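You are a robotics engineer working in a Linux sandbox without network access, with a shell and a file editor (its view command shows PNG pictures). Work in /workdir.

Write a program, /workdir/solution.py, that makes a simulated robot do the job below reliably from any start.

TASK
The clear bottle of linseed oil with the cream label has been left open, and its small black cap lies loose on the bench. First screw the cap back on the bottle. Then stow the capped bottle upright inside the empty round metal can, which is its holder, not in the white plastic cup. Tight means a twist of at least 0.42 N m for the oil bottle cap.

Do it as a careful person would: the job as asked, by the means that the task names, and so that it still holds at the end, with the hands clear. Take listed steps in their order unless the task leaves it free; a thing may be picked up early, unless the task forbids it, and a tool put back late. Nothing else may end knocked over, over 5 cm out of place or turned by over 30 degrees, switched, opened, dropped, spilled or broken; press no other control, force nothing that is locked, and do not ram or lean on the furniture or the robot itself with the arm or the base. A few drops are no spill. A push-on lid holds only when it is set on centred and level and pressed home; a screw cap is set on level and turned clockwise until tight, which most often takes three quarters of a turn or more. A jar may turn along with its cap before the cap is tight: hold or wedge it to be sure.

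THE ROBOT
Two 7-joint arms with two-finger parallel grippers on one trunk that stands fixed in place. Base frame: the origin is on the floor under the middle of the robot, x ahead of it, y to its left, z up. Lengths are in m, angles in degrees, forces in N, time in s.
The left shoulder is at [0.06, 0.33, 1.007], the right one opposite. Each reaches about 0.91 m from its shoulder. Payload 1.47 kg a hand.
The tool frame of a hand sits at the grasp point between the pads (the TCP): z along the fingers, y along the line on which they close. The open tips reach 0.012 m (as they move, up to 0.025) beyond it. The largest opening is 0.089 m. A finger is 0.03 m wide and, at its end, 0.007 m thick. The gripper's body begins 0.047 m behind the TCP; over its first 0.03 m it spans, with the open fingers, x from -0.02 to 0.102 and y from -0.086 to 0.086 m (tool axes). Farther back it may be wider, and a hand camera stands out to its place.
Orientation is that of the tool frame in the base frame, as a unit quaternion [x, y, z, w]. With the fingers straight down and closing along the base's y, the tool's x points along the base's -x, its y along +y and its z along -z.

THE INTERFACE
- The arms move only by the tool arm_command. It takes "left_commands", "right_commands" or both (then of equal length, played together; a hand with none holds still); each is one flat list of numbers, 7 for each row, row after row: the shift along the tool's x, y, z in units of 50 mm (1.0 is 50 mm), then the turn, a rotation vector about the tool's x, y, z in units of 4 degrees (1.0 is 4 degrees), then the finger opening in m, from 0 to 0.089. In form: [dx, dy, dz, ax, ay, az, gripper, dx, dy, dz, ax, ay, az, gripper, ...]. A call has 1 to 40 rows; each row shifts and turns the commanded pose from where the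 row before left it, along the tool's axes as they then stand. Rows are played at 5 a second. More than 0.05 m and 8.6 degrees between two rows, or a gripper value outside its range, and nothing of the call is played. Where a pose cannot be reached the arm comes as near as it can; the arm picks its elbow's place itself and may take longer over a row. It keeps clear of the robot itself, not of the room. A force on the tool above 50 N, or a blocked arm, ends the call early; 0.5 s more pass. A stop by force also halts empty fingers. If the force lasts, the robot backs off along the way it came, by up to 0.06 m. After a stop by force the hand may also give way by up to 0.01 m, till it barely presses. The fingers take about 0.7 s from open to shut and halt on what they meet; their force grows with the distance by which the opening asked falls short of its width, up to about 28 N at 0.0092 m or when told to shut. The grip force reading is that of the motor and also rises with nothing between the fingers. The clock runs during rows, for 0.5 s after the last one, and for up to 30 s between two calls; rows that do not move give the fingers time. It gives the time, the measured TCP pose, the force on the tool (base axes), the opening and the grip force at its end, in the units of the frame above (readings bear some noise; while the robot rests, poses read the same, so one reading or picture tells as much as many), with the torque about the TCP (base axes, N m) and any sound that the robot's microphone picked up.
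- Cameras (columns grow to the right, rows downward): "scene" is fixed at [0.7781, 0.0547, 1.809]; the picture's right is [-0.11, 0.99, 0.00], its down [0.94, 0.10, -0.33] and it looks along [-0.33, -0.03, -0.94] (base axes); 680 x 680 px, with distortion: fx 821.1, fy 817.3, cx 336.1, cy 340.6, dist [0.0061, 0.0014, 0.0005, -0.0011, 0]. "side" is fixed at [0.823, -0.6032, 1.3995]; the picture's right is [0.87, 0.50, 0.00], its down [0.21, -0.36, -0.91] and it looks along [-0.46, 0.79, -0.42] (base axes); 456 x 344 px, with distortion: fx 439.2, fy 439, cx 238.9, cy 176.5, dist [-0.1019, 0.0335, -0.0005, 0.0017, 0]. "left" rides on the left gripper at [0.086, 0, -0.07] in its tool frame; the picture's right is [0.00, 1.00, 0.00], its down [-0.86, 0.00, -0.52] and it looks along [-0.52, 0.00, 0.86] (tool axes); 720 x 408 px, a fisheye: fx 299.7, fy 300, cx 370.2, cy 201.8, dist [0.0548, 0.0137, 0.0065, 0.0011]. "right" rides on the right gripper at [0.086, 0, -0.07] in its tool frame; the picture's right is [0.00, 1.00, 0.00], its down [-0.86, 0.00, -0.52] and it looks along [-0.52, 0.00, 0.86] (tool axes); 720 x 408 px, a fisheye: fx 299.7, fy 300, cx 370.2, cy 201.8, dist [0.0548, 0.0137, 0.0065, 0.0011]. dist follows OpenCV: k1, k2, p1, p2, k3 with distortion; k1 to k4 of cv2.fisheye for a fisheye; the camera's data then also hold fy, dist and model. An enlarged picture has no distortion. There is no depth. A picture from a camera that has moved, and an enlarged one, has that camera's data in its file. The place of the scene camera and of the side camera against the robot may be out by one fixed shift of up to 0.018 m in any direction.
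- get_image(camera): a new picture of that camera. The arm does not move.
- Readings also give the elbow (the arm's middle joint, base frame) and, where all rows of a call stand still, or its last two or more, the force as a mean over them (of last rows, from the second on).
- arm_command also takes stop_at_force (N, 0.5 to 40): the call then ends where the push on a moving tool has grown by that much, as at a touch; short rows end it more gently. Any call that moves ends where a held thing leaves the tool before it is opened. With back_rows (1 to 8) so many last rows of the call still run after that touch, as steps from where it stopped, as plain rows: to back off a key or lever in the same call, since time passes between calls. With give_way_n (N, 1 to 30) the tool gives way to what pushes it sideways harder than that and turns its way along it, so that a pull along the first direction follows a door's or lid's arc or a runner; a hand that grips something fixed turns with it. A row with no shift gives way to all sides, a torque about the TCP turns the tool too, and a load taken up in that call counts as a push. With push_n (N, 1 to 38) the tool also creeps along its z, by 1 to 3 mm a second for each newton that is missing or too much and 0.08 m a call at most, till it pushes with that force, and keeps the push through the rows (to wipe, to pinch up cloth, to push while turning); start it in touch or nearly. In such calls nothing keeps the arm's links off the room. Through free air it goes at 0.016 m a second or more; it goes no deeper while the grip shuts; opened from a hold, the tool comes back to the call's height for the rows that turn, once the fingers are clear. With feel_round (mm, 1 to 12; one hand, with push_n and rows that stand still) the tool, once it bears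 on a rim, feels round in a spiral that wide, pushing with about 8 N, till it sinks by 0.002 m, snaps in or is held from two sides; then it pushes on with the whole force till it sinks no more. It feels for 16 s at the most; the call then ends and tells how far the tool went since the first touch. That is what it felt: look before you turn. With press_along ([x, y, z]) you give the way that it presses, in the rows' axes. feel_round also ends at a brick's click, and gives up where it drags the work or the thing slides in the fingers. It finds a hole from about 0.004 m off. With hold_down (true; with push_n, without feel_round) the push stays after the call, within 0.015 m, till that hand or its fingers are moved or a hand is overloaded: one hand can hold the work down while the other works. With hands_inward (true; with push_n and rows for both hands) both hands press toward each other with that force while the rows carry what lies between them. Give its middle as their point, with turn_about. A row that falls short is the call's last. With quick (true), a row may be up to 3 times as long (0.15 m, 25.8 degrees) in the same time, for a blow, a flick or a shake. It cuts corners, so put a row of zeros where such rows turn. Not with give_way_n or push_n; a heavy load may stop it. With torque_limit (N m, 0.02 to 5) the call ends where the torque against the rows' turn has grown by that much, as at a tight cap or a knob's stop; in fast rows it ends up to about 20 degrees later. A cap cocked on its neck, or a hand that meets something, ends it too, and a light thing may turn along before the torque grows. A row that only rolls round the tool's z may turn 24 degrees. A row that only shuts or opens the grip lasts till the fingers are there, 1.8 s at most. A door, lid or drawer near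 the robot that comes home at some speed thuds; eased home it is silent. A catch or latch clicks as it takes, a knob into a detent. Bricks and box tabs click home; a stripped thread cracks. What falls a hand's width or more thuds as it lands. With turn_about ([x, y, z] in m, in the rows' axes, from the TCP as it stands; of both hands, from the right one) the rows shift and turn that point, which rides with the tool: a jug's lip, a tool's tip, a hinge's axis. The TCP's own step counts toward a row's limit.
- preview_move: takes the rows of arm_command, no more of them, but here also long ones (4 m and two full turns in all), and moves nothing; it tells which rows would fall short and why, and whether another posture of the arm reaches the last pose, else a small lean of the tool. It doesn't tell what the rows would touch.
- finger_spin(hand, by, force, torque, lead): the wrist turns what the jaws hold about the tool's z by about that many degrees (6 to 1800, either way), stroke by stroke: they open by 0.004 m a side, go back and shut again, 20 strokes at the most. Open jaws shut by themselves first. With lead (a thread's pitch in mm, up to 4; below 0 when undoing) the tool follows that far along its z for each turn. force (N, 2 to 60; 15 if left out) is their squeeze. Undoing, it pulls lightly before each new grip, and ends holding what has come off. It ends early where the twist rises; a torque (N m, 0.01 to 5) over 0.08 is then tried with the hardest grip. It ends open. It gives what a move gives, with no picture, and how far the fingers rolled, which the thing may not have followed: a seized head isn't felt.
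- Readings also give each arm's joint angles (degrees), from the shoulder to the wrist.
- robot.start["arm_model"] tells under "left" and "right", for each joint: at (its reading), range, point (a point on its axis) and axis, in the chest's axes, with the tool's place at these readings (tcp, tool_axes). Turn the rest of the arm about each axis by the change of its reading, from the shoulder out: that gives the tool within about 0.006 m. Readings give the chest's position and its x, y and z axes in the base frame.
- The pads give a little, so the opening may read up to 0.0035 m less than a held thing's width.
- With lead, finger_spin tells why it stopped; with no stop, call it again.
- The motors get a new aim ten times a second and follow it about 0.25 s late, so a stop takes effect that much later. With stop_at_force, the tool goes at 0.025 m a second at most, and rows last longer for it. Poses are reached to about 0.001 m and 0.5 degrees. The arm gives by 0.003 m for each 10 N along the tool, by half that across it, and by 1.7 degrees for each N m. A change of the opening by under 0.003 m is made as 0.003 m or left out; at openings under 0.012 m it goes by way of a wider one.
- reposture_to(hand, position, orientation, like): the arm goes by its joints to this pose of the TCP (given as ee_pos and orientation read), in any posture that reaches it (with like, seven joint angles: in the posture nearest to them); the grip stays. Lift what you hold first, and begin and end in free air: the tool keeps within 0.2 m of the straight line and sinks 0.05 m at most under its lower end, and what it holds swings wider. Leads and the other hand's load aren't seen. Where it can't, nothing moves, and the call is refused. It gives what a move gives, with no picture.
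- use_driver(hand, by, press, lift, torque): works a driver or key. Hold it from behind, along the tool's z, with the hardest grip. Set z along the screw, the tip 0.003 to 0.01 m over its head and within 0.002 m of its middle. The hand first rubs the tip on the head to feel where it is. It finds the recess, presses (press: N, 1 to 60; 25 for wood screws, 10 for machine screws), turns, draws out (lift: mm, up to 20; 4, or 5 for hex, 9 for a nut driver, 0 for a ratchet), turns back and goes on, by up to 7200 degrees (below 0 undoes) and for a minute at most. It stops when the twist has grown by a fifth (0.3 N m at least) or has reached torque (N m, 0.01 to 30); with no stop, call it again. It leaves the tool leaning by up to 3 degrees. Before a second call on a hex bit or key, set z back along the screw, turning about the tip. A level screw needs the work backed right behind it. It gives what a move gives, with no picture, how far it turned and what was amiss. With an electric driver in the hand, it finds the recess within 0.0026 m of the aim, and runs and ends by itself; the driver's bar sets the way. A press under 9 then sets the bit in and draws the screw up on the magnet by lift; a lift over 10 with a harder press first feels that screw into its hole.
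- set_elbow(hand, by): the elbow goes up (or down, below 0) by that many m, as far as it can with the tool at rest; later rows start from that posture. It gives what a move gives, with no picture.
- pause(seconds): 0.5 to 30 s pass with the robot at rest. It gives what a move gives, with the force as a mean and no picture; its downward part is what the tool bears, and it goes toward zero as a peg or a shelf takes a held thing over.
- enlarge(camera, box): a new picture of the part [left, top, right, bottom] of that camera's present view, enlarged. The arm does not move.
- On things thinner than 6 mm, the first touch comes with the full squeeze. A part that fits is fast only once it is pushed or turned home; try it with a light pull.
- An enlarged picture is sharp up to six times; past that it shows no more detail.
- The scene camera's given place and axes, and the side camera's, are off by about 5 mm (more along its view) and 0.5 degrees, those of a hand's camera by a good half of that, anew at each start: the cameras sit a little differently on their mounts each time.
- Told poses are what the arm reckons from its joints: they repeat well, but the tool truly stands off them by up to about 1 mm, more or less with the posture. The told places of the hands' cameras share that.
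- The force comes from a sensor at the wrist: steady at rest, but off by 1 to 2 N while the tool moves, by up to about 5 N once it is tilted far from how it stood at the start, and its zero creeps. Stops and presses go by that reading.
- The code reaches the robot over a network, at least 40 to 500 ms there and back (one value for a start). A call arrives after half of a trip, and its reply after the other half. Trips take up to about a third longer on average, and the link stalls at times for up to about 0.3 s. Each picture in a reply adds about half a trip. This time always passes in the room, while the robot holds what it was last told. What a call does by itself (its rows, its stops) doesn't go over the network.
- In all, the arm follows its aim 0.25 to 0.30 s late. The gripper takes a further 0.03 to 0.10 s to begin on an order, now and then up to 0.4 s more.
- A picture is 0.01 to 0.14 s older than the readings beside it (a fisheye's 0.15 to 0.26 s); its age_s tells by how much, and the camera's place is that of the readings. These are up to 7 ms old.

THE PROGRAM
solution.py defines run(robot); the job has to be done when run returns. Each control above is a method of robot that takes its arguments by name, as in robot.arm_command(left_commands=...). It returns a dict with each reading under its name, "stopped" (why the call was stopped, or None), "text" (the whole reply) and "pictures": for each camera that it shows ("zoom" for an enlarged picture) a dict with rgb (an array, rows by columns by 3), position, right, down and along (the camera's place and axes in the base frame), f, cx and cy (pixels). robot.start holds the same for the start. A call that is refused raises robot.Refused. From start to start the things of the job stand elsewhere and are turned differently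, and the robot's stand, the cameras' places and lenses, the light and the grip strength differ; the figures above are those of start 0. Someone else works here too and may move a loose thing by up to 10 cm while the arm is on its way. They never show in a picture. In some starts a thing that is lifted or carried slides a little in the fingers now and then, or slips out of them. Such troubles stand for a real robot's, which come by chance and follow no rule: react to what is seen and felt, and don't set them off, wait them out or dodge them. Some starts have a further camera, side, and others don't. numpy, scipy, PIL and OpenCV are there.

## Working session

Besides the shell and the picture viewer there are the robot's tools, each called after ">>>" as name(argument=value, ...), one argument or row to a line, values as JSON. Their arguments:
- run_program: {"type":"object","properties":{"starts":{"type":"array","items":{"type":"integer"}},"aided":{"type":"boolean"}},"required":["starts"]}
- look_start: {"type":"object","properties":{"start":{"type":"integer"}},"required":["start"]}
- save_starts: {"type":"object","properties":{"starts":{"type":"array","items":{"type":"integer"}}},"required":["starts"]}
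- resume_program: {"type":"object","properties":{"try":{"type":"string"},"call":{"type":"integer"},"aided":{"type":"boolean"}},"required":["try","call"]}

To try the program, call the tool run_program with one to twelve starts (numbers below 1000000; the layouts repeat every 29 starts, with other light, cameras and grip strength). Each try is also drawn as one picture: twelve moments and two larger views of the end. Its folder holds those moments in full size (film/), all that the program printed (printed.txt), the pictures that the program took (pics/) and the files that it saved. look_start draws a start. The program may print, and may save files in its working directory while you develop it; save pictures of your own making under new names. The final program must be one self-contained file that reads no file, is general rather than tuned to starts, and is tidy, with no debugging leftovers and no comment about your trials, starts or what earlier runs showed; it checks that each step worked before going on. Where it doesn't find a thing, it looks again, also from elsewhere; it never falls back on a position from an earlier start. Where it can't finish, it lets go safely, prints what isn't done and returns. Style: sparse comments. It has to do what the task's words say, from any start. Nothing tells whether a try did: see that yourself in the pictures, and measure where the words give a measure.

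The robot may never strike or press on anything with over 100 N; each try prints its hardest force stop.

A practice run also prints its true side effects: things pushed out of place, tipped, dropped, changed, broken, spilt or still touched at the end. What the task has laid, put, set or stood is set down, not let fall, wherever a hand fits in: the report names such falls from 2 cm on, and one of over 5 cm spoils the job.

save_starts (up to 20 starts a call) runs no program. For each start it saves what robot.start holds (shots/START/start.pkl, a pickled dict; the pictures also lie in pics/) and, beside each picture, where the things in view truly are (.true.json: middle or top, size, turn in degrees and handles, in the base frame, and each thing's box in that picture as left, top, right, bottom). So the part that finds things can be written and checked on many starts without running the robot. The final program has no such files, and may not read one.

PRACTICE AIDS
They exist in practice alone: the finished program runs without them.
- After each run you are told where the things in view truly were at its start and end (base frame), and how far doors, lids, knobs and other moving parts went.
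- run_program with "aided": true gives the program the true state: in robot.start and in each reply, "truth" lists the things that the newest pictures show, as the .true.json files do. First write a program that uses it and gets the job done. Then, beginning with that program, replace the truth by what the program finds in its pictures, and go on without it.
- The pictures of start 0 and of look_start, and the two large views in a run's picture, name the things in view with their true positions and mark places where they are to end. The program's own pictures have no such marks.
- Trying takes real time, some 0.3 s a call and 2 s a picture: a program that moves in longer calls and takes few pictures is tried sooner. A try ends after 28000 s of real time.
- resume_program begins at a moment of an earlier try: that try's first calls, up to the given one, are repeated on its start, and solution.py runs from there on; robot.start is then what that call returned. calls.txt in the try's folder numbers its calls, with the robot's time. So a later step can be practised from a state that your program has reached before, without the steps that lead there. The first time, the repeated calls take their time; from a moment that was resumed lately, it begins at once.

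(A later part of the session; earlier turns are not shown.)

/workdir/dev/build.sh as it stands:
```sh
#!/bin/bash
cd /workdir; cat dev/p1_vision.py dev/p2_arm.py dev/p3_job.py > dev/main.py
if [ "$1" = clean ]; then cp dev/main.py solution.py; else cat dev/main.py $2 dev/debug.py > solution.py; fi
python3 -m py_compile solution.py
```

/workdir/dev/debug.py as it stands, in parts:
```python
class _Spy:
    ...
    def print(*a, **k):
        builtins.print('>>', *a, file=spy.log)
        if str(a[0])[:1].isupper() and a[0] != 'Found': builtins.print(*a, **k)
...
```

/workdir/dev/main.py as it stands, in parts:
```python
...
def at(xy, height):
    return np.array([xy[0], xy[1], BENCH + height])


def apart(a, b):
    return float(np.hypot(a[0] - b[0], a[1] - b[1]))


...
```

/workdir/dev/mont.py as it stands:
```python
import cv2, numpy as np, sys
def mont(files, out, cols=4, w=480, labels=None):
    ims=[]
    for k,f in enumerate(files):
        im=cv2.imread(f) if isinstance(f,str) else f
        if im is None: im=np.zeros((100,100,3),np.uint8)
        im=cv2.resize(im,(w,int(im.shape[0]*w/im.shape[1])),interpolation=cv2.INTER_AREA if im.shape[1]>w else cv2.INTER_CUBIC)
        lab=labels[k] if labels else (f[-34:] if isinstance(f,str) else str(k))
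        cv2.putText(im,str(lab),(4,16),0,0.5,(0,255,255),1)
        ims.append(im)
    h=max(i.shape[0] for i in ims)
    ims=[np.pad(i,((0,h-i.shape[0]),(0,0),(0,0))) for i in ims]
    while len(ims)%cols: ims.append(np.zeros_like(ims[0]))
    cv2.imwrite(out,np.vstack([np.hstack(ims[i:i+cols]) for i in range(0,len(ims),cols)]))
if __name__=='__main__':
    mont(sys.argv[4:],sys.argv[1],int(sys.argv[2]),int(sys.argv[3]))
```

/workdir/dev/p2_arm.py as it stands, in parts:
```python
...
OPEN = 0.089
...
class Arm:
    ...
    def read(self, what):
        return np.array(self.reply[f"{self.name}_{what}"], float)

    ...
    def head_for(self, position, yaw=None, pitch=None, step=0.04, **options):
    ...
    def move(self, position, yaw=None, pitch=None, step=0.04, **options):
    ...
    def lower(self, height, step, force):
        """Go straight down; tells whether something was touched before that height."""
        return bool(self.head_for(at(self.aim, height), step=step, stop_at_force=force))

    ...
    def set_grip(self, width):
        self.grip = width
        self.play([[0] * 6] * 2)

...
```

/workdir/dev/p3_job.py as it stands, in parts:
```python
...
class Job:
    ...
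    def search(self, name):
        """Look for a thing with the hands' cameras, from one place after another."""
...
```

```bash
cd /workdir && for s in 7 9 10 12; do echo "=== $s"; grep -m2 -B8 -A1 "^>> Setback" runs/013_start$s/log.txt | cut -c1-330 | sed 's/; the commanded pose[^#]*//'; done; echo === 13;  grep -m3 -B22 -A3 "^>> Setback" runs/013_start13/log.txt | cut -c1-330 | sed 's/; the commanded pose[^#]*//' | head -70
```

```text
=== 7
   find right r0.045 h0.090 -> ([0.7567, -0.2467], [0.97, 1.0, 0.0])
83 travel<reach_bottle<stow  t153.4 r [0.4879,0.0101,1.1303] F[-1.7,0.2,-1.5] w0.0888 g0.1 q[12,-19,28,134,32,9,-24] 
84 look<check<reach_bottle<stow right
85 enlarge<find<logged<update<check<reach_bottle<stow right
   find right r0.017 h0.172 -> ([0.5287, 0.0422], [0.939, 0.931, 0.042])
86 move<reach_bottle<stow  t156.3 r [0.4915,0.0131,1.0163] F[-2.1,0.6,-1.5] w0.0888 g0.0 q[77,-2,-36,148,7,-30,-6] 
87 look<check<reach_bottle<stow right
   find right r0.017 h0.172 -> None
>> Setback: the bottle is not where it was
88 rest<let_go  
--
   find right r0.045 h0.090 -> ([0.7565, -0.2467], [0.97, 1.0, 0.0])
101 travel<reach_bottle<stow  t182.0 r [0.4875,0.0073,1.1298] F[-1.6,0.2,-1.2] w0.0888 g0.1 q[47,-18,-10,136,-14,7,11] 
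102 look<check<reach_bottle<stow right
103 enlarge<find<logged<update<check<reach_bottle<stow right
   find right r0.017 h0.172 -> ([0.5286, 0.0419], [0.936, 0.903, 0.042])
104 move<reach_bottle<stow  t184.8 r [0.4905,0.0113,1.0164] F[-2.3,0.4,-1.5] w0.0888 g0.0 q[17,-3,21,149,-3,-29,3] 
105 look<check<reach_bottle<stow right
   find right r0.017 h0.172 -> None
>> Setback: the bottle is not where it was
106 rest<let_go  
=== 9
   find right r0.045 h0.090 -> ([0.6445, -0.2556], [0.976, 1.0, 0.0])
84 travel<reach_bottle<stow  t135.4 r [0.4742,0.0113,1.13] F[-1.6,-2.8,0.4] w0.0884 g0.0 q[35,-20,5,137,3,7,-1] 
85 look<check<reach_bottle<stow right
86 enlarge<find<logged<update<check<reach_bottle<stow right
   find right r0.017 h0.172 -> ([0.5182, 0.0471], [0.944, 0.931, 0.028])
87 move<reach_bottle<stow  t137.9 r [0.4797,0.0148,1.0155] F[-1.8,-2.8,0.5] w0.0884 g0.1 q[42,-4,-2,150,2,-29,-1] 
88 look<check<reach_bottle<stow right
   find right r0.017 h0.172 -> None
>> Setback: the bottle is not where it was
89 rest<let_go  
=== 10
   find right r0.045 h0.090 -> ([0.5835, -0.2412], [0.98, 1.0, 0.0])
89 travel<reach_bottle<stow  t145.0 r [0.4785,0.0388,1.1298] F[-0.1,0.0,-0.2] w0.0888 g0.1 q[48,-15,-7,133,-10,7,8] 
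90 look<check<reach_bottle<stow right
91 enlarge<find<logged<update<check<reach_bottle<stow right
   find right r0.017 h0.172 -> ([0.5187, 0.0804], [0.953, 0.931, 0.028])
92 move<reach_bottle<stow  t147.9 r [0.4809,0.0483,1.0155] F[0.1,-0.4,0.1] w0.0888 g0.0 q[16,0,27,145,4,-29,-3] 
93 look<check<reach_bottle<stow right
   find right r0.017 h0.172 -> None
>> Setback: the bottle is not where it was
94 rest<let_go  
=== 12
   find right r0.045 h0.090 -> ([0.538, -0.2107], [0.978, 1.0, 0.0])
85 travel<reach_bottle<stow  t154.8 r [0.4829,0.0436,1.1311] F[-0.1,1.3,-0.6] w0.0888 g0.1 q[37,-14,4,132,2,7,-1] 
86 look<check<reach_bottle<stow right
87 enlarge<find<logged<update<check<reach_bottle<stow right
   find right r0.017 h0.172 -> ([0.5228, 0.0749], [0.95, 0.931, 0.042])
88 move<reach_bottle<stow  t158.0 r [0.4843,0.0439,1.0161] F[-0.5,1.2,-0.4] w0.0888 g0.0 q[41,0,1,145,1,-29,-1] 
89 look<check<reach_bottle<stow right
   find right r0.017 h0.172 -> None
>> Setback: the bottle is not where it was
90 rest<let_go  
--
   find right r0.045 h0.090 -> ([0.5381, -0.2123], [0.975, 1.0, 0.0])
103 travel<reach_bottle<stow  t182.1 r [0.4839,0.0435,1.1304] F[-0.3,1.0,-0.5] w0.0888 g0.1 q[56,-14,-15,132,-15,7,12] 
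104 look<check<reach_bottle<stow right
105 enlarge<find<logged<update<check<reach_bottle<stow right
   find right r0.017 h0.172 -> ([0.5229, 0.0748], [0.952, 0.931, 0.014])
106 move<reach_bottle<stow  t184.4 r [0.4863,0.0419,1.0174] F[-0.3,1.3,-0.3] w0.0888 g0.0 q[17,0,23,145,-2,-28,1] 
107 look<check<reach_bottle<stow right
   find right r0.017 h0.172 -> None
>> Setback: the bottle is not where it was
108 rest<let_go  
=== 13
49 set_grip<clasp_bottle<hold_bottle  t81.0 r [0.5722,0.0409,0.958] F[1.3,0.5,-1.1] w0.058 g27.6 q[3,20,43,126,-142,54,146] 
>> cap yaw 86.59100233682895 0.0
50 travel<pick_cap  t82.4 l [0.598,0.2021,1.1102] F[-0.1,0.1,0.3] w0.056 g0.0 q[16,17,-4,71,1,92,99] 
51 move<travel<pick_cap  t83.7 l [0.5975,0.2026,1.0889] F[0.1,-0.1,0.0] w0.056 g0.0 q[16,16,-4,77,1,88,99] 
52 look<check<pick_cap left
53 enlarge<find<logged<update<check<pick_cap left
   find left r0.017 h0.016 -> ([0.5983, 0.201], [0.974, 0.903, 0.028])
54 move<pick_cap  t86.7 l [0.599,0.2013,0.9493] F[0.1,0.0,0.3] w0.056 g0.0 q[17,17,-4,98,2,65,99] 
55 rest<pick_cap  
56 look<check<pick_cap left
   find left r0.017 h0.016 -> ([0.5988, 0.2016], [0.946, 1.0, 0.0])
57 move<pick_cap  t91.2 l [0.5994,0.2014,0.9054] F[0.1,0.0,0.1] w0.056 g0.0 q[17,20,-4,102,2,59,98] 
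58 set_grip<pick_cap  t92.6 l [0.5998,0.2014,0.9058] F[0.1,0.1,0.0] w0.0389 g0.1 q[17,19,-4,102,2,58,98] 
59 set_grip<pick_cap  t94.1 l [0.5997,0.2015,0.9058] F[0.1,0.2,0.0] w0.0336 g28.1 q[17,19,-4,102,2,58,98] 
60 move<seat_cap  t96.3 l [0.5992,0.2031,1.1137] F[0.1,-0.1,0.0] w0.0336 g28.1 q[16,18,-4,70,1,92,99]  #cap[0.599,0.201,1.096]^0
61 move<seat_cap  t98.2 l [0.5769,0.0435,1.1144] F[0.3,0.5,-0.3] w0.0331 g28.3 q[31,28,-4,54,2,97,149]  #cap[0.578,0.042,1.097]^0
62 rest<seat_cap   #cap[0.577,0.041,1.097]^0
63 look<check<seat_cap left
64 enlarge<find<logged<update<check<seat_cap left
   find left r0.0168 h0.151 -> ([0.576, 0.0424], [0.997, 0.91, 0.007])
65 move<seat_cap  t102.2 l [0.5764,0.0431,1.0829] F[-0.2,-0.1,0.4] w0.0331 g27.4 q[32,25,-4,64,2,90,149]  #cap[0.577,0.042,1.067]^0
66 lower<seat_cap  t106.8 l [0.5764,0.0434,1.0599] F[-1.2,0.6,0.3] w0.0328 g28.3 q[32,24,-4,70,2,86,149]  #cap[0.577,0.042,1.047]^0
>> Setback: the cap did not meet the neck
67 rest<let_go  
68 lower<let_go  t109.4 l [0.576,0.0437,1.06] F[-0.4,0.2,0.6] w0.0328 g27.4 q[32,24,-4,70,2,86,149] stopped in row 2 (left hand): the force on the tool changed by as much as was asked
69 set_grip<withdraw<let_go  t110.9 l [0.576,0.0428,1.0602] F[-0.1,0.0,-0.2] w0.0499 g0.1 q[32,24,-4,70,2,86,149] 
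70 move<withdraw<let_go  t112.4 l [0.5762,0.0436,1.1149] F[0.1,0.0,-0.1] w0.0499 g0.0 q[31,28,-4,54,2,97,149] 
71 rest<let_go  
72 lower<let_go  t115.0 r [0.5723,0.0407,0.9579] F[1.6,0.7,-0.9] w0.0577 g27.5 q[3,20,43,126,-142,54,146] stopped in row 2 (right hand): the force on the tool changed by as much as was asked#cap[0.577,0.042,1.046]^0
73 set_grip<withdraw<let_go  t116.5 r [0.5724,0.0407,0.9579] F[1.3,0.5,-1.1] w0.0887 g0.0 q[3,20,43,126,-142,54,146] 
74 move<withdraw<let_go  t118.1 r [0.5244,0.0276,0.9657] F[1.4,0.4,-1.0] w0.0887 g0.0 q[2,10,46,135,-138,54,149] 
75 move<withdraw<let_go  t120.2 r [0.5244,0.0282,1.1148] F[0.7,-0.2,-0.8] w0.0887 g0.1 q[-1,-10,38,124,-74,17,89] 
76 travel<park<survey  t122.0 l [0.4907,0.1356,1.1404] F[-1.9,1.0,-2.0] w0.0505 g0.5 q[30,0,-5,89,0,90,152] stops so far: 1,the hardest at 54 N | stopped in row 6 (right hand): the force on the tool passed its limit at 54 N (the readings are from after the stop) (hand on the other arm)
77 travel<park<survey  t123.4 l [0.459,0.1736,1.162] F[-0.4,-1.0,-0.1] w0.0499 g0.0 q[27,-8,-5,94,1,93,150] stops so far: 2,the hardest at 60 N | stopped (left hand): the force on the tool passed its limit at 60 N (the readings are from after the stop) (hand on the other arm)
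78 rest<travel<park<survey  stops so far: 2,the hardest at 60 N
79 move<travel<park<survey  t126.5 l [0.4149,0.2131,1.1742] F[-1.3,0.2,-1.2] w0.0505 g0.3 q[24,-18,-5,101,-1,95,151] stops so far: 3,the hardest at 60 N | stopped in row 5 (left hand): the force on the tool passed its limit at 59 N (the readings are from after the stop) (hand on the other arm)
>> Setback: stopped in row 5 (left hand): the force on the tool passed its limit at 59 N (the readings are from after the stop) (hand on the other arm)
80 rest<let_go  stops so far: 3,the hardest at 60 N
81 set_grip<withdraw<let_go  t129.1 l [0.4155,0.2124,1.175] F[1.5,-1.4,0.2] w0.0505 g0.0 q[24,-18,-5,101,0,95,150] stops so far: 3,the hardest at 60 N
82 rest<let_go  stops so far: 3,the hardest at 60 N
--
137 enlarge<find<logged<update<search<survey right
138 enlarge<find<logged<update<search<survey right
   find right r0.017 h0.016 -> None
139 travel<search<survey  t197.4 r [0.4784,-0.101,1.1793] F[0.3,0.3,-0.7] w0.0887 g0.1 q[-2,-36,25,134,33,32,-24] stops so far: 5,the hardest at 71 N
140 look<search<survey right
141 enlarge<find<logged<update<search<survey right
142 enlarge<find<logged<update<search<survey right
143 enlarge<find<logged<update<search<survey right
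   find right r0.017 h0.016 -> None
144 travel<search<survey  t201.5 r [0.6491,-0.0494,1.1802] F[0.2,0.5,-0.2] w0.0887 g0.0 q[-16,3,43,103,-5,24,3] stops so far: 5,the hardest at 71 N
145 look<search<survey right
146 enlarge<find<logged<update<search<survey right
147 enlarge<find<logged<update<search<survey right
148 enlarge<find<logged<update<search<survey right
   find right r0.017 h0.016 -> None
149 travel<search<survey  t206.8 r [0.6495,-0.2989,1.179] F[0.2,0.4,-0.4] w0.0887 g0.0 q[-29,-11,30,116,14,24,-10] stops so far: 5,the hardest at 71 N
150 look<search<survey right
151 enlarge<find<logged<update<search<survey right
152 enlarge<find<logged<update<search<survey right
153 enlarge<find<logged<update<search<survey right
   find right r0.017 h0.016 -> None
154 travel<park<search<survey  t214.6 r [0.34,-0.3292,1.209] F[0.0,0.1,-0.1] w0.0887 g0.0 q[-8,-30,5,104,3,106,-163] stops so far: 5,the hardest at 71 N
>> Setback: the cap is not to be seen
155 rest<let_go  stops so far: 5,the hardest at 71 N
156 set_grip<withdraw<let_go  t217.2 l [0.3399,0.3298,1.2102] F[-0.1,-0.1,0.0] w0.0499 g0.0 q[31,-33,-17,104,-10,108,148] stops so far: 5,the hardest at 71 N
157 rest<let_go  stops so far: 5,the hardest at 71 N
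```

```bash
cd /workdir && sed -n '/^2[2-8] /p' runs/013_start8/log.txt | cut -c1-250; grep -n "^8[6-9] " runs/013_start4/log.txt | cut -c1-200; cat > dev/x1.py <<'E'


def run(robot):
    print("Keys", list(robot.start.keys()))
    robot.start.setdefault("arm_model", {h: {"point": [[0.06, s * 0.33, 0]]} for h, s in (("left", 1), ("right", -1))})
    arm = Arm(robot, "right")
    xy = np.array([0.5765, 0.047]); yaw = arm.yaw
    for h in (0.09, 0.1, 0.105, 0.11, 0.114, 0.118, 0.124, 0.13, 0.14, 0.148, 0.154, 0.16, 0.166, 0.172):
        arm.move(at(xy, h), step=0.01)
        arm.set_grip(0.062 if h < 0.15 else 0.05)
        ws = []
        for w in np.arange(0.056 if h < 0.15 else 0.046, 0.02, -0.003):
            arm.set_grip(w)
            if arm.read("grasp_force") > 6: break
        print("H", h, "w", arm.width, "asked", round(w, 3), "g", arm.read("grasp_force"), "F", arm.read("ft_force"))
        arm.set_grip(0.075)
    for pitch in (27, 45):
        arm.move(at(xy, 0.168), pitch=pitch, step=0.01)
        robot.get_image(camera="right")
        arm.set_grip(0.04); arm.set_grip(0)
        print("Cap grip", arm.width, arm.read("ft_force"))
        robot.get_image(camera="right")
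        arm.move(at(xy, 0.29), step=0.02)
        robot.get_image(camera="right")
        arm.move(at((0.522, -0.245), 0.29), 10, step=0.03)
        robot.get_image(camera="right")
        robot.get_image(camera="scene")
        arm.move(at(xy, 0.29), yaw, step=0.03)
        arm.lower(0.16, 0.004, 3)
        print("Down", arm.height)
        arm.set_grip(0.075)
E
dev/build.sh dbg dev/x1.py
```

```text
22 enlarge<find<logged<update<bring_bottle scene
23 set_grip<clasp_bottle<bring_bottle  t27.1 l [0.7243,0.2243,0.9809] F[-0.1,-0.1,0.2] w0.066 g0.4 q[1,22,10,123,6,-28,-8] 
24 set_grip<clasp_bottle<bring_bottle  t28.4 l [0.724,0.2239,0.9811] F[-0.4,-0.4,0.7] w0.0588 g27.4 q[1,22,10,123,6,-28,-8]  #bottle[0.724,0.224,0.964]^0
25 move<carry_low<bring_bottle  t29.6 l [0.7241,0.2243,0.9906] F[-0.2,0.9,0.8] w0.0588 g13.6 q[1,21,10,123,6,-27,-8] 
26 move<carry_low<bring_bottle  t32.2 l [0.6206,0.1514,0.9908] F[0.6,1.2,5.0] w0.0588 g27.1 q[-21,12,28,138,-33,-32,14]  #bottle[0.62,0.152,0.964]^0
27 move<carry_low<bring_bottle  t34.6 l [0.5181,0.0793,0.9907] F[1.4,1.2,4.3] w0.0588 g27.3 q[-25,6,33,144,-60,-40,28]  #bottle[0.518,0.08,0.964]^0
28 lower<carry_low<bring_bottle  t36.0 l [0.5177,0.0791,0.9907] F[0.8,0.5,2.3] w0.0588 g27.7 q[-25,6,33,144,-60,-40,28] stopped in row 3 (left hand): the force on the tool changed by as much as was asked; the commanded pose now lies on the row's line
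121:86 enlarge<find<logged<update<check<reach_bottle<stow right
123:87 move<reach_bottle<stow  t146.6 r [0.5371,0.0179,1.0161] F[0.3,0.2,-0.1] w0.0887 g0.2 q[2,6,38,140,12,-28,-12] 
124:88 look<check<reach_bottle<stow right
126:89 move<reach_bottle<stow  t148.8 r [0.574,0.0463,0.9934] F[0.1,0.1,-0.1] w0.0887 g0.1 q[10,17,33,130,21,-30,-24] 
```

>>> resume_program(
  try="013_start4",
  call=89,
  aided=true,
)

```text
start 4: the program crashed; ended at 276 s after 93 calls; force stops 0; side effects: none; picture: runs/014_start4/film.png
truly, at the start (base frame, m): linseed oil bottle middle [0.776, 0.147, 0.964], turned 5.0 degrees; quench can middle [0.522, -0.245, 0.925], turned 112.0 degrees; vice jaw middle [0.483, 0.62, 0.95], slid to -0.0 (shut 0.0, open 0.08); vice screw bar middle [0.408, 0.62, 0.926], turned to 0.0 degrees (shut 0.0, open 200.0); mixing cup middle [0.68, -0.05, 0.918], turned 180.0 degrees
truly, at the end (base frame, m): linseed oil bottle middle [0.576, 0.054, 0.964], turned -6.0 degrees; quench can middle [0.522, -0.245, 0.925], turned 112.0 degrees; oil bottle cap middle [0.576, 0.054, 1.044], turned -43.0 degrees; mixing cup middle [0.68, -0.05, 0.918], turned 180.0 degrees; vice screw bar middle [0.408, 0.62, 0.926], turned to 0.0 degrees (shut 0.0, open 200.0); vice jaw middle [0.483, 0.62, 0.95], slid to -0.0 (shut 0.0, open 0.08)
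truly, parts that move: vice jaw slides from 0 (shut) to 80 (open) mm: -0 at the start, -0 to -0 on the way, -0 at the end; vice screw bar turns from 0 (shut) to 200 (open) degrees: 0 at the start, 0 to 0 on the way, 0 at the end; left side bench drawer slides from 0 (shut) to 385 (open) mm: 0 at the start, 0 to 0 on the way, 0 at the end; right side bench drawer slides from 0 (shut) to 385 (open) mm: 0 at the start, 0 to 0 on the way, 0 at the end
Keys ['stopped', 'text', 't', 'left_ee_pos', 'left_orientation', 'left_ft_force', 'left_moment', 'left_gripper_width', 'left_grasp_force', 'left_joint angles', 'left_elbow', 'right_ee_pos', 'right_orientation', 'right_ft_force', 'right_moment', 'right_gripper_width', 'right_grasp_force', 'right_joint angles', 'right_elbow', "right joints allow a turn about the tool's z of", 'chest position', 'chest axes', 'truth', 'pictures', 'arm_model']
H 0.09 w 0.0576 asked 0.053 g 15.8 F [ 0.6 -0.2  0.3]
H 0.1 w 0.0576 asked 0.053 g 16.4 F [ 0.3  0.  -0.1]
H 0.105 w 0.0576 asked 0.056 g 6.2 F [ 0.4  0.1 -0.2]
H 0.11 w 0.0576 asked 0.053 g 15.8 F [ 0.2  0.1 -0.2]
H 0.114 w 0.0576 asked 0.053 g 16.6 F [0.2 0.2 0. ]
H 0.118 w 0.0576 asked 0.053 g 15.4 F [0.1 0.2 0. ]
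H 0.124 w 0.0576 asked 0.053 g 16.5 F [ 0.3  0.  -0.1]
H 0.13 w 0.0576 asked 0.053 g 16.2 F [ 0.3 -0.1 -0.1]
H 0.14 w 0.0547 asked 0.05 g 15.7 F [ 0.3  0.  -0.1]
H 0.148 w 0.0476 asked 0.044 g 12.7 F [ 0.4  0.1 -0.3]
H 0.154 w 0.0428 asked 0.04 g 7.3 F [0.2 0.2 0. ]
H 0.16 w 0.0381 asked 0.034 g 13.2 F [ 0.3  0.1 -0.2]
H 0.166 w 0.0328 asked 0.028 g 16.7 F [ 0.4  0.  -0.3]
H 0.172 w 0.0328 asked 0.028 g 16.1 F [ 0.4  0.3 -0.3]
Cap grip 0.0328 [ 0.2  0.1 -0.3]
Traceback (most recent call last):
  File "solution.py", line 843, in run
    _run(spy)
    ~~~~^^^^^
  File "solution.py", line 791, in run
    arm.move(at(xy, 0.29), step=0.02)
    ~~~~~~~~^^^^^^^^^^^^^^^^^^^^^^^^^
  File "solution.py", line 260, in move
    raise Setback(stopped or f"the {self.name} hand fell short of its aim")
<run_path>.Setback: stopped in row 5 (right hand): the held thing left the tool; the commanded pose is now the measured one
```

```bash
cd /workdir && tail -n 12 runs/014_start4/log.txt | cut -c1-300; ls runs/014_start4/pics | tail -8
```

```text
84 set_grip  t264.6 r [0.5762,0.0469,1.0516] F[0.3,0.3,-0.3] w0.0337 g0.1 q[12,9,31,127,25,-20,-24] 
85 set_grip  t265.8 r [0.5762,0.0469,1.0516] F[0.4,0.2,-0.4] w0.0328 g5.1 q[12,9,31,127,25,-20,-24] 
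86 set_grip  t267.2 r [0.5762,0.0469,1.0516] F[0.4,0.3,-0.3] w0.0328 g16.1 q[12,9,31,127,25,-20,-24] 
>> H 0.172 w 0.0328 asked 0.028 g 16.1 F [ 0.4  0.3 -0.3]
87 set_grip  t268.8 r [0.5762,0.0469,1.0516] F[0.3,0.3,-0.4] w0.0745 g0.1 q[12,9,31,127,25,-20,-24] 
88 move  t269.9 r [0.5761,0.0469,1.0476] F[0.2,0.2,-0.3] w0.0745 g0.0 q[12,10,31,127,24,-21,-24] 
89  right
90 set_grip  t271.9 r [0.5762,0.0469,1.0478] F[0.2,0.2,-0.3] w0.0405 g0.0 q[12,10,31,127,24,-21,-24] 
91 set_grip  t273.3 r [0.5761,0.0469,1.0478] F[0.2,0.1,-0.3] w0.0328 g28.4 q[12,10,31,127,24,-21,-24] 
>> Cap grip 0.0328 [ 0.2  0.1 -0.3]
92  right
93 move  t276.0 r [0.5766,0.0473,1.1264] F[0.4,0.3,-0.5] w0.0 g20.3 q[84,2,-44,122,25,-7,-22] stopped in row 5 (right hand): the held thing left the tool; the commanded pose is now the measured one #bottle[0.576,0.054,0.964]^0 #cap[0.576,0.054,1.044]^0
212_right.json
212_right.png
215_right.json
215_right.png
```

```bash
cd /workdir && cat > dev/x1.py <<'E'


def run(robot):
    arm = Arm(robot, "right")
    xy = np.array([0.5765, 0.047]); yaw = arm.yaw
    arm.move(at(xy, 0.09), step=0.01)
    arm.set_grip(0.066); arm.set_grip(0)
    s = arm.head_for(at(xy, 0.198), step=0.02)
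    print("Lift", s, arm.width, arm.read("grasp_force"))
    robot.get_image(camera="right")
E
dev/build.sh dbg dev/x1.py
```

```text
(no output)
```

>>> resume_program(
  try="013_start4",
  call=89,
  aided=true,
)

```text
start 4: the program ran to its end; ended at 156 s after 5 calls; force stops 0; side effects: oil bottle is still touched; picture: runs/015_start4/film.png
truly, at the start (base frame, m): linseed oil bottle middle [0.776, 0.147, 0.964], turned 5.0 degrees; quench can middle [0.522, -0.245, 0.925], turned 112.0 degrees; vice jaw middle [0.483, 0.62, 0.95], slid to -0.0 (shut 0.0, open 0.08); vice screw bar middle [0.408, 0.62, 0.926], turned to 0.0 degrees (shut 0.0, open 200.0); mixing cup middle [0.68, -0.05, 0.918], turned 180.0 degrees
truly, at the end (base frame, m): linseed oil bottle middle [0.576, 0.048, 1.072], turned -9.0 degrees; quench can middle [0.522, -0.245, 0.925], turned 112.0 degrees; oil bottle cap middle [0.576, 0.048, 1.152], turned -47.0 degrees; mixing cup middle [0.68, -0.05, 0.918], turned 180.0 degrees; vice screw bar middle [0.408, 0.62, 0.926], turned to 0.0 degrees (shut 0.0, open 200.0); vice jaw middle [0.483, 0.62, 0.95], slid to -0.0 (shut 0.0, open 0.08)
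truly, parts that move: vice jaw slides from 0 (shut) to 80 (open) mm: -0 at the start, -0 to -0 on the way, -0 at the end; vice screw bar turns from 0 (shut) to 200 (open) degrees: 0 at the start, 0 to 0 on the way, 0 at the end; left side bench drawer slides from 0 (shut) to 385 (open) mm: 0 at the start, 0 to 0 on the way, 0 at the end
Lift None 0.0576 28.0
```

```bash
cd /workdir && d=$(ls -d runs/* | tail -1); echo $d; cut -c1-400 $d/log.txt
```

```text
runs/015_start4
1 move  t150.2 r [0.5758,0.0471,0.9698] F[0.3,0.1,0.1] w0.0887 g0.0 q[11,21,33,130,19,-34,-24]  #bottle[0.577,0.047,0.964]^0 #can[0.522,-0.245,0.925]^0 #cap[0.577,0.047,1.044]^0 #cup[0.68,-0.05,0.918]^0
2 set_grip  t151.8 r [0.5757,0.047,0.9696] F[0.3,0.0,0.0] w0.0656 g0.1 q[10,21,33,130,19,-34,-24] 
3 set_grip  t153.1 r [0.5758,0.0469,0.9699] F[0.3,0.0,0.2] w0.0576 g27.8 q[11,21,33,130,19,-34,-24]  #bottle[0.577,0.048,0.964]^0 #cap[0.577,0.048,1.044]^0
4   t155.1 r [0.5754,0.0471,1.0784] F[0.4,-0.2,-2.3] w0.0576 g28.0 q[17,6,26,125,31,-15,-29]  #bottle[0.576,0.048,1.073]^0 #cap[0.576,0.048,1.152]^0
>> Lift None 0.0576 28.0
5  right
```

```bash
cd /workdir && cat > dev/x1.py <<'E'


def run(robot):
    arm = Arm(robot, "right")
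    yaw = arm.yaw
    def truth():
        return [t for t in robot.get_image(camera="right")["truth"] if t["name"].endswith("bottle")][0]
    for h in (0.113, 0.09, 0.168, 0.1, 0.113, 0.105, 0.168, 0.09, 0.113, 0.1, 0.168, 0.105):
        t = truth()
        if t["tilt"] > 10: return
        xy = np.array(t["centre"][:2])
        arm.move(at(xy, h), step=0.01)
        arm.set_grip(0.066 if h < 0.15 else 0.04); arm.set_grip(0)
        s = arm.head_for(at(xy, h + 0.108), step=0.02)
        t = [t for t in arm.reply["truth"] if t["name"].endswith("bottle")][0]
        print("Lift", h, s, arm.width, arm.read("grasp_force"), round(t["centre"][2] - 0.964 - (arm.height - h), 4), t["tilt"])
        if not s: arm.lower(h - 0.01, 0.004, 3)
        arm.set_grip(OPEN)
E
dev/build.sh dbg dev/x1.py
```

```text
(no output)
```

>>> resume_program(
  try="013_start4",
  call=89,
  aided=true,
)

```text
start 4: the program ran to its end; ended at 306 s after 79 calls; force stops 0; side effects: none; picture: runs/016_start4/film.png
truly, at the start (base frame, m): linseed oil bottle middle [0.776, 0.147, 0.964], turned 5.0 degrees; quench can middle [0.522, -0.245, 0.925], turned 112.0 degrees; vice jaw middle [0.483, 0.62, 0.95], slid to -0.0 (shut 0.0, open 0.08); vice screw bar middle [0.408, 0.62, 0.926], turned to 0.0 degrees (shut 0.0, open 200.0); mixing cup middle [0.68, -0.05, 0.918], turned 180.0 degrees
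truly, at the end (base frame, m): linseed oil bottle middle [0.604, 0.071, 0.964], turned -8.0 degrees; quench can middle [0.522, -0.245, 0.925], turned 112.0 degrees; oil bottle cap middle [0.604, 0.071, 1.044], turned -46.0 degrees; mixing cup middle [0.68, -0.05, 0.918], turned 180.0 degrees; vice screw bar middle [0.408, 0.62, 0.926], turned to 0.0 degrees (shut 0.0, open 200.0); vice jaw middle [0.483, 0.62, 0.95], slid to -0.0 (shut 0.0, open 0.08); left side bench drawer middle [0.708, 0.322, 0.741], slid to 0.0 (shut 0.0, open 0.385); rubber mallet middle [0.96, -0.05, 0.909], turned -90.0 degrees; g clamp middle [0.9, 0.35, 0.893], turned -100.0 degrees
truly, parts that move: vice jaw slides from 0 (shut) to 80 (open) mm: -0 at the start, -0 to -0 on the way, -0 at the end; vice screw bar turns from 0 (shut) to 200 (open) degrees: 0 at the start, 0 to 0 on the way, 0 at the end; left side bench drawer slides from 0 (shut) to 385 (open) mm: 0 at the start, 0 to 0 on the way, 0 at the end
Lift 0.113 None 0.0576 28.0 -0.0003 0
Lift 0.09 None 0.0576 27.7 0.0001 0
Lift 0.168 stopped in row 4 (right hand): the held thing left the tool; the commanded pose is now the measured one 0.0 20.8 -0.0712 0
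Lift 0.1 stopped in row 5 (right hand): the held thing left the tool; the commanded pose is now the measured one 0.0328 28.0 -0.0691 1
Lift 0.113 stopped in row 5 (right hand): the held thing left the tool; the commanded pose is now the measured one 0.0332 27.5 -0.0795 1
Lift 0.105 stopped in row 5 (right hand): the held thing left the tool; the commanded pose is now the measured one 0.0332 27.7 -0.0867 1
Lift 0.168 None 0.0328 28.0 0.0001 1
Lift 0.09 None 0.0576 28.1 0.0001 0
Lift 0.113 None 0.0576 27.9 -0.0006 0
Lift 0.1 None 0.0576 27.5 -0.0004 0
Lift 0.168 None 0.0328 27.6 -0.0002 0
Lift 0.105 stopped in row 5 (right hand): the held thing left the tool; the commanded pose is now the measured one 0.0332 28.0 -0.077 1
```

```bash
cd /workdir && grep -E "move<reach_bottle<stow" runs/013_start8/log.txt runs/013_start6/log.txt | cut -c1-150; cat > dev/x1.py <<'E'


def run(robot):
    arm = Arm(robot, "right")
    yaw = arm.yaw
    def truth():
        return [t for t in robot.get_image(camera="right")["truth"] if t["name"].endswith("bottle")][0]
    for h in (0.085,) * 8:
        t = truth()
        if t["tilt"] > 10: return
        xy = np.array(t["centre"][:2])
        arm.move(at(xy, h), step=0.01)
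        arm.set_grip(0.066 if h < 0.15 else 0.04); arm.set_grip(0)
        out = []
        for p in (at(xy, h + 0.12), at(xy + (0, 0.12), h + 0.12), at(xy, h + 0.12), at(xy, h + 0.05)):
            s = arm.head_for(p, step=0.02)
            t = [t for t in arm.reply["truth"] if t["name"].endswith("bottle")][0]
            out.append(f"{'LOST' if s else ''}({(t['centre'][2] - 0.964 - (arm.height - h)) * 1000:.0f},{apart(t['centre'], arm.position) * 1000:.0f},^{t['tilt']},g{arm.read('grasp_force'):.0f})")
            if s: break
        if not s:
            arm.lower(h - 0.01, 0.004, 3)
            out.append(f"down {(arm.height - h) * 1000:.0f}")
        print("Lift", *out)
        arm.set_grip(OPEN)
E
dev/build.sh dbg dev/x1.py
```

```text
runs/013_start8/log.txt:95 move<reach_bottle<stow  t147.0 r [0.4825,0.0529,1.0143] F[1.3,-2.2,-0.7] w0.0884 g0.0 q[30,1,13,144,3,-28,-2] 
runs/013_start8/log.txt:97 move<reach_bottle<stow  t148.9 r [0.5148,0.0825,0.9911] F[0.9,-2.2,-0.7] w0.0884 g0.1 q[32,12,12,136,7,-30,-7] 
runs/013_start6/log.txt:91 move<reach_bottle<stow  t150.3 r [0.4807,0.0159,1.0157] F[1.7,-2.2,-2.0] w0.0888 g0.0 q[30,-4,10,150,2,-29,-1] 
runs/013_start6/log.txt:93 move<reach_bottle<stow  t152.3 r [0.5153,0.0449,0.9925] F[1.9,-2.4,-2.3] w0.0888 g0.1 q[30,8,11,141,6,-31,-5] 
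runs/013_start6/log.txt:117 move<reach_bottle<stow  t186.4 r [0.479,0.0182,1.0155] F[1.7,-1.9,-2.9] w0.0888 g0.0 q[22,-3,16,149,-8,-29,6] 
runs/013_start6/log.txt:119 move<reach_bottle<stow  t188.4 r [0.5137,0.0477,0.9925] F[1.6,-2.2,-2.7] w0.0888 g0.1 q[24,8,16,141,0,-31,-2] 
```

>>> resume_program(
  try="012_start1",
  call=107,
  aided=true,
)

```text
start 1: the program ran to its end; ended at 182 s after 8 calls; force stops 0; side effects: none; picture: runs/017_start1/film.png
truly, at the start (base frame, m): linseed oil bottle middle [0.793, 0.023, 0.964], turned -132.0 degrees; quench can middle [0.561, -0.036, 0.925], turned -119.0 degrees; mixing cup middle [0.68, -0.1, 0.918], turned 180.0 degrees
truly, at the end (base frame, m): linseed oil bottle middle [0.527, 0.314, 0.91], turned -164.0 degrees; quench can middle [0.561, -0.036, 0.925], turned -119.0 degrees; oil bottle cap middle [0.505, 0.391, 0.91], turned 16.0 degrees; vice screw bar middle [0.408, 0.57, 0.926], turned to 0.0 degrees (shut 0.0, open 200.0); left side bench drawer middle [0.708, 0.272, 0.741], slid to 0.0 (shut 0.0, open 0.385); vice jaw middle [0.483, 0.57, 0.95], slid to -0.0 (shut 0.0, open 0.08); mixing cup middle [0.68, -0.1, 0.918], turned 180.0 degrees; g clamp middle [0.9, 0.3, 0.893], turned -100.0 degrees
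truly, parts that move: vice screw bar turns from 0 (shut) to 200 (open) degrees: 0 at the start, 0 to 0 on the way, 0 at the end; vice jaw slides from 0 (shut) to 80 (open) mm: -0 at the start, -0 to -0 on the way, -0 at the end; left side bench drawer slides from 0 (shut) to 385 (open) mm: 0 at the start, 0 to 0 on the way, 0 at the end
Lift (1,0,^0,g28) LOST(-173,98,^90,g20)
```

```bash
cd /workdir && cut -c1-400 runs/017_start1/log.txt
```

```text
1 truth right #bottle[0.558,0.1,0.964]^0 #can[0.561,-0.036,0.925]^0 #cap[0.558,0.1,1.044]^0 #cup[0.68,-0.1,0.918]^0
2 move  t173.0 r [0.5577,0.0999,0.9653] F[0.4,-0.2,-1.1] w0.0888 g0.1 q[18,24,30,126,19,-33,-24] 
3 set_grip  t174.3 r [0.5577,0.0997,0.9643] F[0.8,-0.4,-1.1] w0.066 g0.0 q[18,24,30,126,19,-33,-24] 
4 set_grip  t175.8 r [0.5579,0.0995,0.9644] F[0.9,-0.5,-1.1] w0.0595 g27.3 q[18,24,30,126,19,-33,-24] 
5   t177.8 r [0.558,0.1007,1.0843] F[0.8,-0.3,-3.6] w0.0595 g27.6 q[32,9,16,120,35,-14,-33]  #bottle[0.558,0.101,1.084]^0 #cap[0.558,0.101,1.163]^0
6   t180.2 r [0.5569,0.2207,1.0842] F[0.0,-0.6,-1.1] w0.0 g19.8 q[82,28,-34,97,45,-4,-26] heard: thud | stopped in row 7 (right hand): the held thing left the tool; the commanded pose is now the measured one #bottle[0.527,0.314,0.91]^90 #cap[0.505,0.391,0.91]^90
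>> Lift (1,0,^0,g28) LOST(-173,98,^90,g20)
7 set_grip  t182.1 r [0.5567,0.221,1.0844] F[0.6,0.1,-0.9] w0.0888 g0.2 q[82,29,-34,97,45,-4,-26] 
8 truth right
```

View /workdir/runs/017_start1/film.png

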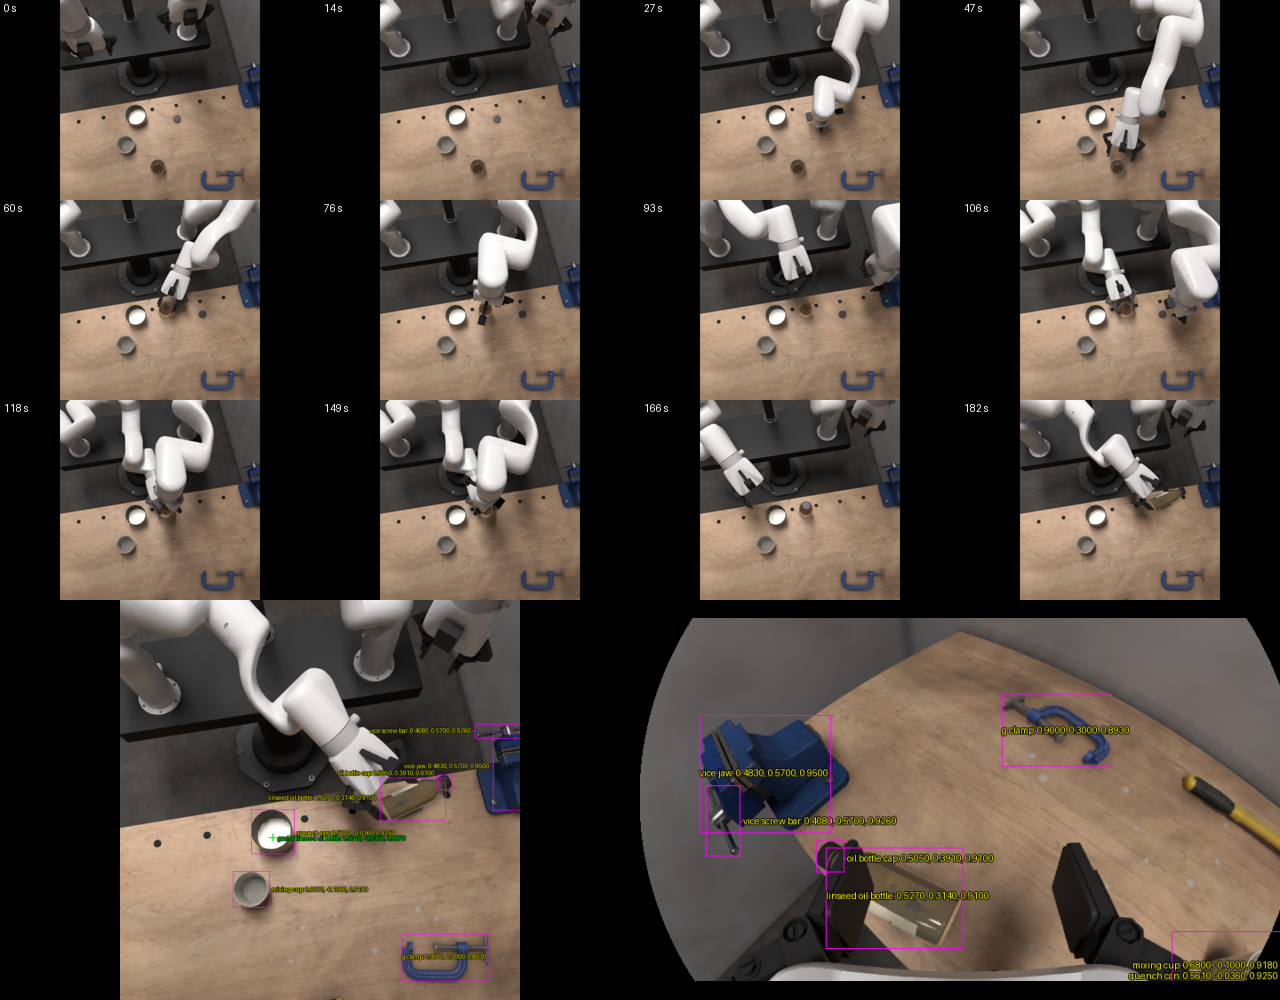

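>>> resume_program(
  try="013_start8",
  call=97,
  aided=true,
)

```text
start 8: the program ran to its end; ended at 279 s after 76 calls; force stops 0; side effects: none; picture: runs/018_start8/film.png
truly, at the start (base frame, m): linseed oil bottle middle [0.723, 0.221, 0.964], turned -62.0 degrees; quench can middle [0.571, -0.312, 0.925], turned 84.0 degrees; oil bottle cap middle [0.55, 0.25, 0.888], turned -180.0 degrees
truly, at the end (base frame, m): linseed oil bottle middle [0.537, 0.1, 0.964], turned -93.0 degrees; quench can middle [0.571, -0.312, 0.925], turned 84.0 degrees; oil bottle cap middle [0.537, 0.1, 1.044], turned -45.0 degrees; mixing cup middle [0.63, 0.0, 0.918], turned -180.0 degrees; rubber mallet middle [0.91, 0.0, 0.909], turned -90.0 degrees; vice jaw middle [0.433, 0.67, 0.95], slid to -0.0 (shut 0.0, open 0.08); g clamp middle [0.85, 0.4, 0.893], turned -100.0 degrees; vice screw bar middle [0.358, 0.67, 0.926], turned to 0.0 degrees (shut 0.0, open 200.0)
truly, parts that move: vice jaw slides from 0 (shut) to 80 (open) mm: -0 at the start, -0 to -0 on the way, -0 at the end; vice screw bar turns from 0 (shut) to 200 (open) degrees: 0 at the start, 0 to 0 on the way, 0 at the end
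Lift (0,2,^0,g27) (1,2,^0,g28) (0,2,^0,g28) (0,2,^0,g28) down -0
Lift (0,0,^0,g28) (0,1,^0,g27) (0,0,^0,g26) (0,1,^0,g26) down -0
Lift LOST(-82,4,^0,g28)
Lift (0,1,^0,g28) (-3,1,^2,g27) (-7,3,^4,g27) (-7,3,^4,g27) down 15
Lift (-0,1,^0,g28) (-6,2,^2,g28) (-6,2,^2,g28) (-5,2,^2,g28) down 7
Lift (-34,6,^1,g29) (-36,7,^0,g28) (-37,7,^0,g27) (-36,7,^1,g28) down 37
Lift (-35,9,^0,g28) (-35,8,^0,g28) (-35,8,^0,g28) (-35,9,^0,g28) down 35
Lift (-0,0,^0,g27) (-1,1,^0,g27) (0,1,^1,g28) (-5,0,^2,g28) down 6
```

```bash
cd /workdir && cat > dev/x1.py <<'E'


def run(robot):
    arm = Arm(robot, "left")
    def truth():
        return [t for t in robot.get_image(camera="left")["truth"] if t["name"].endswith("cap")][0]
    arm.set_grip(0.056)
    for h in (0.027,) * 8:
        t = truth()
        print("Cap", t["centre"], t["tilt"])
        if t["tilt"] > 10: return
        xy = np.array(t["centre"][:2])
        if apart(xy, arm.aim) > 0.008:
            arm.move(at(xy, 0.08))
        arm.move(at(xy, h), step=0.01)
        arm.set_grip(0.04); arm.set_grip(0)
        out = []
        for p in (at(xy, h + 0.2), at(xy + (0, 0.12), h + 0.2), at(xy, h + 0.2), at(xy, h + 0.02)):
            s = arm.head_for(p, step=0.03)
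            t = [t for t in arm.reply["truth"] if t["name"].endswith("cap")][0]
            out.append(f"{'LOST' if s else ''}({(t['centre'][2] - 0.888 - (arm.height - h)) * 1000:.0f},{apart(t['centre'], arm.position) * 1000:.0f},^{t['tilt']},g{arm.read('grasp_force'):.0f})")
            if s: break
        if not s:
            arm.lower(h - 0.004, 0.002, 3)
            out.append(f"down {(arm.height - h) * 1000:.0f}")
        print("Lift", *out)
        arm.set_grip(0.056)
E
dev/build.sh dbg dev/x1.py
```

```text
(no output)
```

>>> resume_program(
  try="013_start8",
  call=63,
  aided=true,
)

```text
start 8: the program ran to its end; ended at 213 s after 81 calls; force stops 0; side effects: oil bottle is still touched; picture: runs/019_start8/film.png
truly, at the start (base frame, m): linseed oil bottle middle [0.723, 0.221, 0.964], turned -62.0 degrees; quench can middle [0.571, -0.312, 0.925], turned 84.0 degrees; oil bottle cap middle [0.55, 0.25, 0.888], turned -180.0 degrees
truly, at the end (base frame, m): linseed oil bottle middle [0.518, 0.08, 0.964], turned -99.0 degrees; quench can middle [0.571, -0.312, 0.925], turned 84.0 degrees; oil bottle cap middle [0.55, 0.251, 0.888], turned 169.0 degrees; mixing cup middle [0.63, 0.0, 0.918], turned -180.0 degrees; g clamp middle [0.85, 0.4, 0.893], turned -100.0 degrees; rubber mallet middle [0.91, 0.0, 0.909], turned -90.0 degrees; vice jaw middle [0.433, 0.67, 0.95], slid to -0.0 (shut 0.0, open 0.08)
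truly, parts that move: vice jaw slides from 0 (shut) to 80 (open) mm: -0 at the start, -0 to -0 on the way, -0 at the end; vice screw bar turns from 0 (shut) to 200 (open) degrees: 0 at the start, 0 to 0 on the way, 0 at the end
Cap [0.55, 0.25, 0.888] 0
Lift (-0,0,^0,g29) (-0,1,^0,g28) (-1,0,^0,g28) (-0,1,^0,g28) down 0
Cap [0.55, 0.25, 0.888] 0
Lift (-0,1,^0,g28) (-1,1,^0,g28) (-1,1,^0,g28) (-0,0,^0,g28) down -0
Cap [0.55, 0.25, 0.888] 0
Lift (0,0,^0,g28) (0,0,^0,g28) (0,1,^0,g28) (-0,1,^0,g28) down -0
Cap [0.55, 0.25, 0.888] 0
Lift (-0,0,^0,g28) (0,1,^0,g28) (4,1,^0,g28) (4,0,^0,g28) down -2
Cap [0.55, 0.25, 0.888] 0
Lift (0,1,^0,g28) (1,0,^0,g28) (1,1,^0,g27) (3,1,^0,g28) down -3
Cap [0.55, 0.25, 0.888] 0
Lift (-7,1,^0,g28) (-7,1,^0,g28) (-7,0,^0,g28) (-7,0,^0,g28) down 7
Cap [0.55, 0.25, 0.888] 0
Lift (0,0,^0,g28) (-0,1,^0,g28) (-0,0,^0,g28) (-1,1,^0,g27) down 0
Cap [0.55, 0.25, 0.888] 0
Lift (-1,1,^0,g28) (0,1,^0,g28) (-7,1,^0,g28) (-7,1,^0,g28) down 7
```

>>> resume_program(
  try="013_start4",
  call=56,
  aided=true,
)

```text
start 4: the program ran to its end; ended at 224 s after 81 calls; force stops 0; side effects: oil bottle is still touched; picture: runs/020_start4/film.png
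truly, at the start (base frame, m): linseed oil bottle middle [0.776, 0.147, 0.964], turned 5.0 degrees; quench can middle [0.522, -0.245, 0.925], turned 112.0 degrees; vice jaw middle [0.483, 0.62, 0.95], slid to -0.0 (shut 0.0, open 0.08); vice screw bar middle [0.408, 0.62, 0.926], turned to 0.0 degrees (shut 0.0, open 200.0); mixing cup middle [0.68, -0.05, 0.918], turned 180.0 degrees
truly, at the end (base frame, m): linseed oil bottle middle [0.577, 0.047, 0.964], turned -9.0 degrees; quench can middle [0.522, -0.245, 0.925], turned 112.0 degrees; oil bottle cap middle [0.602, 0.198, 0.888], turned -172.0 degrees; mixing cup middle [0.68, -0.05, 0.918], turned 180.0 degrees; g clamp middle [0.9, 0.35, 0.893], turned -100.0 degrees; rubber mallet middle [0.96, -0.05, 0.909], turned -90.0 degrees; vice jaw middle [0.483, 0.62, 0.95], slid to -0.0 (shut 0.0, open 0.08)
truly, parts that move: vice jaw slides from 0 (shut) to 80 (open) mm: -0 at the start, -0 to -0 on the way, -0 at the end; vice screw bar turns from 0 (shut) to 200 (open) degrees: 0 at the start, 0 to 0 on the way, 0 at the end; left side bench drawer slides from 0 (shut) to 385 (open) mm: 0 at the start, 0 to 0 on the way, 0 at the end; right side bench drawer slides from 0 (shut) to 385 (open) mm: 0 at the start, 0 to 0 on the way, 0 at the end
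Cap [0.601, 0.2, 0.888] 0
Lift (-1,1,^0,g28) (-1,1,^0,g28) (-0,0,^0,g28) (-1,1,^0,g28) down 1
Cap [0.601, 0.2, 0.888] 0
Lift (1,0,^0,g28) (1,1,^0,g28) (1,1,^0,g28) (0,0,^0,g28) down -1
Cap [0.601, 0.199, 0.888] 0
Lift (-7,0,^0,g28) (-7,1,^0,g28) (-7,0,^0,g28) (-7,1,^0,g28) down 7
Cap [0.601, 0.199, 0.888] 0
Lift (-0,0,^0,g28) (0,0,^0,g28) (-0,0,^0,g28) (-0,0,^0,g28) down -0
Cap [0.601, 0.199, 0.888] 0
Lift (0,0,^0,g28) (-0,1,^0,g28) (-0,0,^0,g28) (-0,1,^0,g28) down 0
Cap [0.601, 0.199, 0.888] 0
Lift (-0,0,^0,g28) (-8,0,^0,g2) (-8,0,^0,g28) (-7,0,^0,g28) down 7
Cap [0.601, 0.199, 0.888] 0
Lift (4,1,^0,g28) (5,1,^0,g28) (4,0,^0,g28) (8,0,^0,g28) down -2
Cap [0.601, 0.199, 0.888] 0
Lift (4,1,^0,g27) (4,0,^0,g28) (5,1,^0,g28) (5,1,^0,g27) down -2
```

```bash
cd /workdir && cat > dev/picof.py <<'E'
import sys,re,glob,os
def pics(d,pat):
    files=sorted(f for f in glob.glob(d+'/pics/*.png') if not os.path.basename(f).startswith('000_'))
    looks=[l for l in open(d+'/log.txt') if re.match(r'\d+ (look|enlarge)',l)]
    assert len(files)==len(looks),(d,len(files),len(looks))
    return [f for f,l in zip(files,looks) if re.search(pat,l)]
if __name__=='__main__':
    for d in sys.argv[2:]: print(*pics(d,sys.argv[1]))
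E
rm -f /tmp/m.png; python3 dev/mont.py /tmp/m.png 3 600 $(python3 dev/picof.py 'look<check<seat_cap' runs/013_start{2..13})
```

```text
(no output)
```

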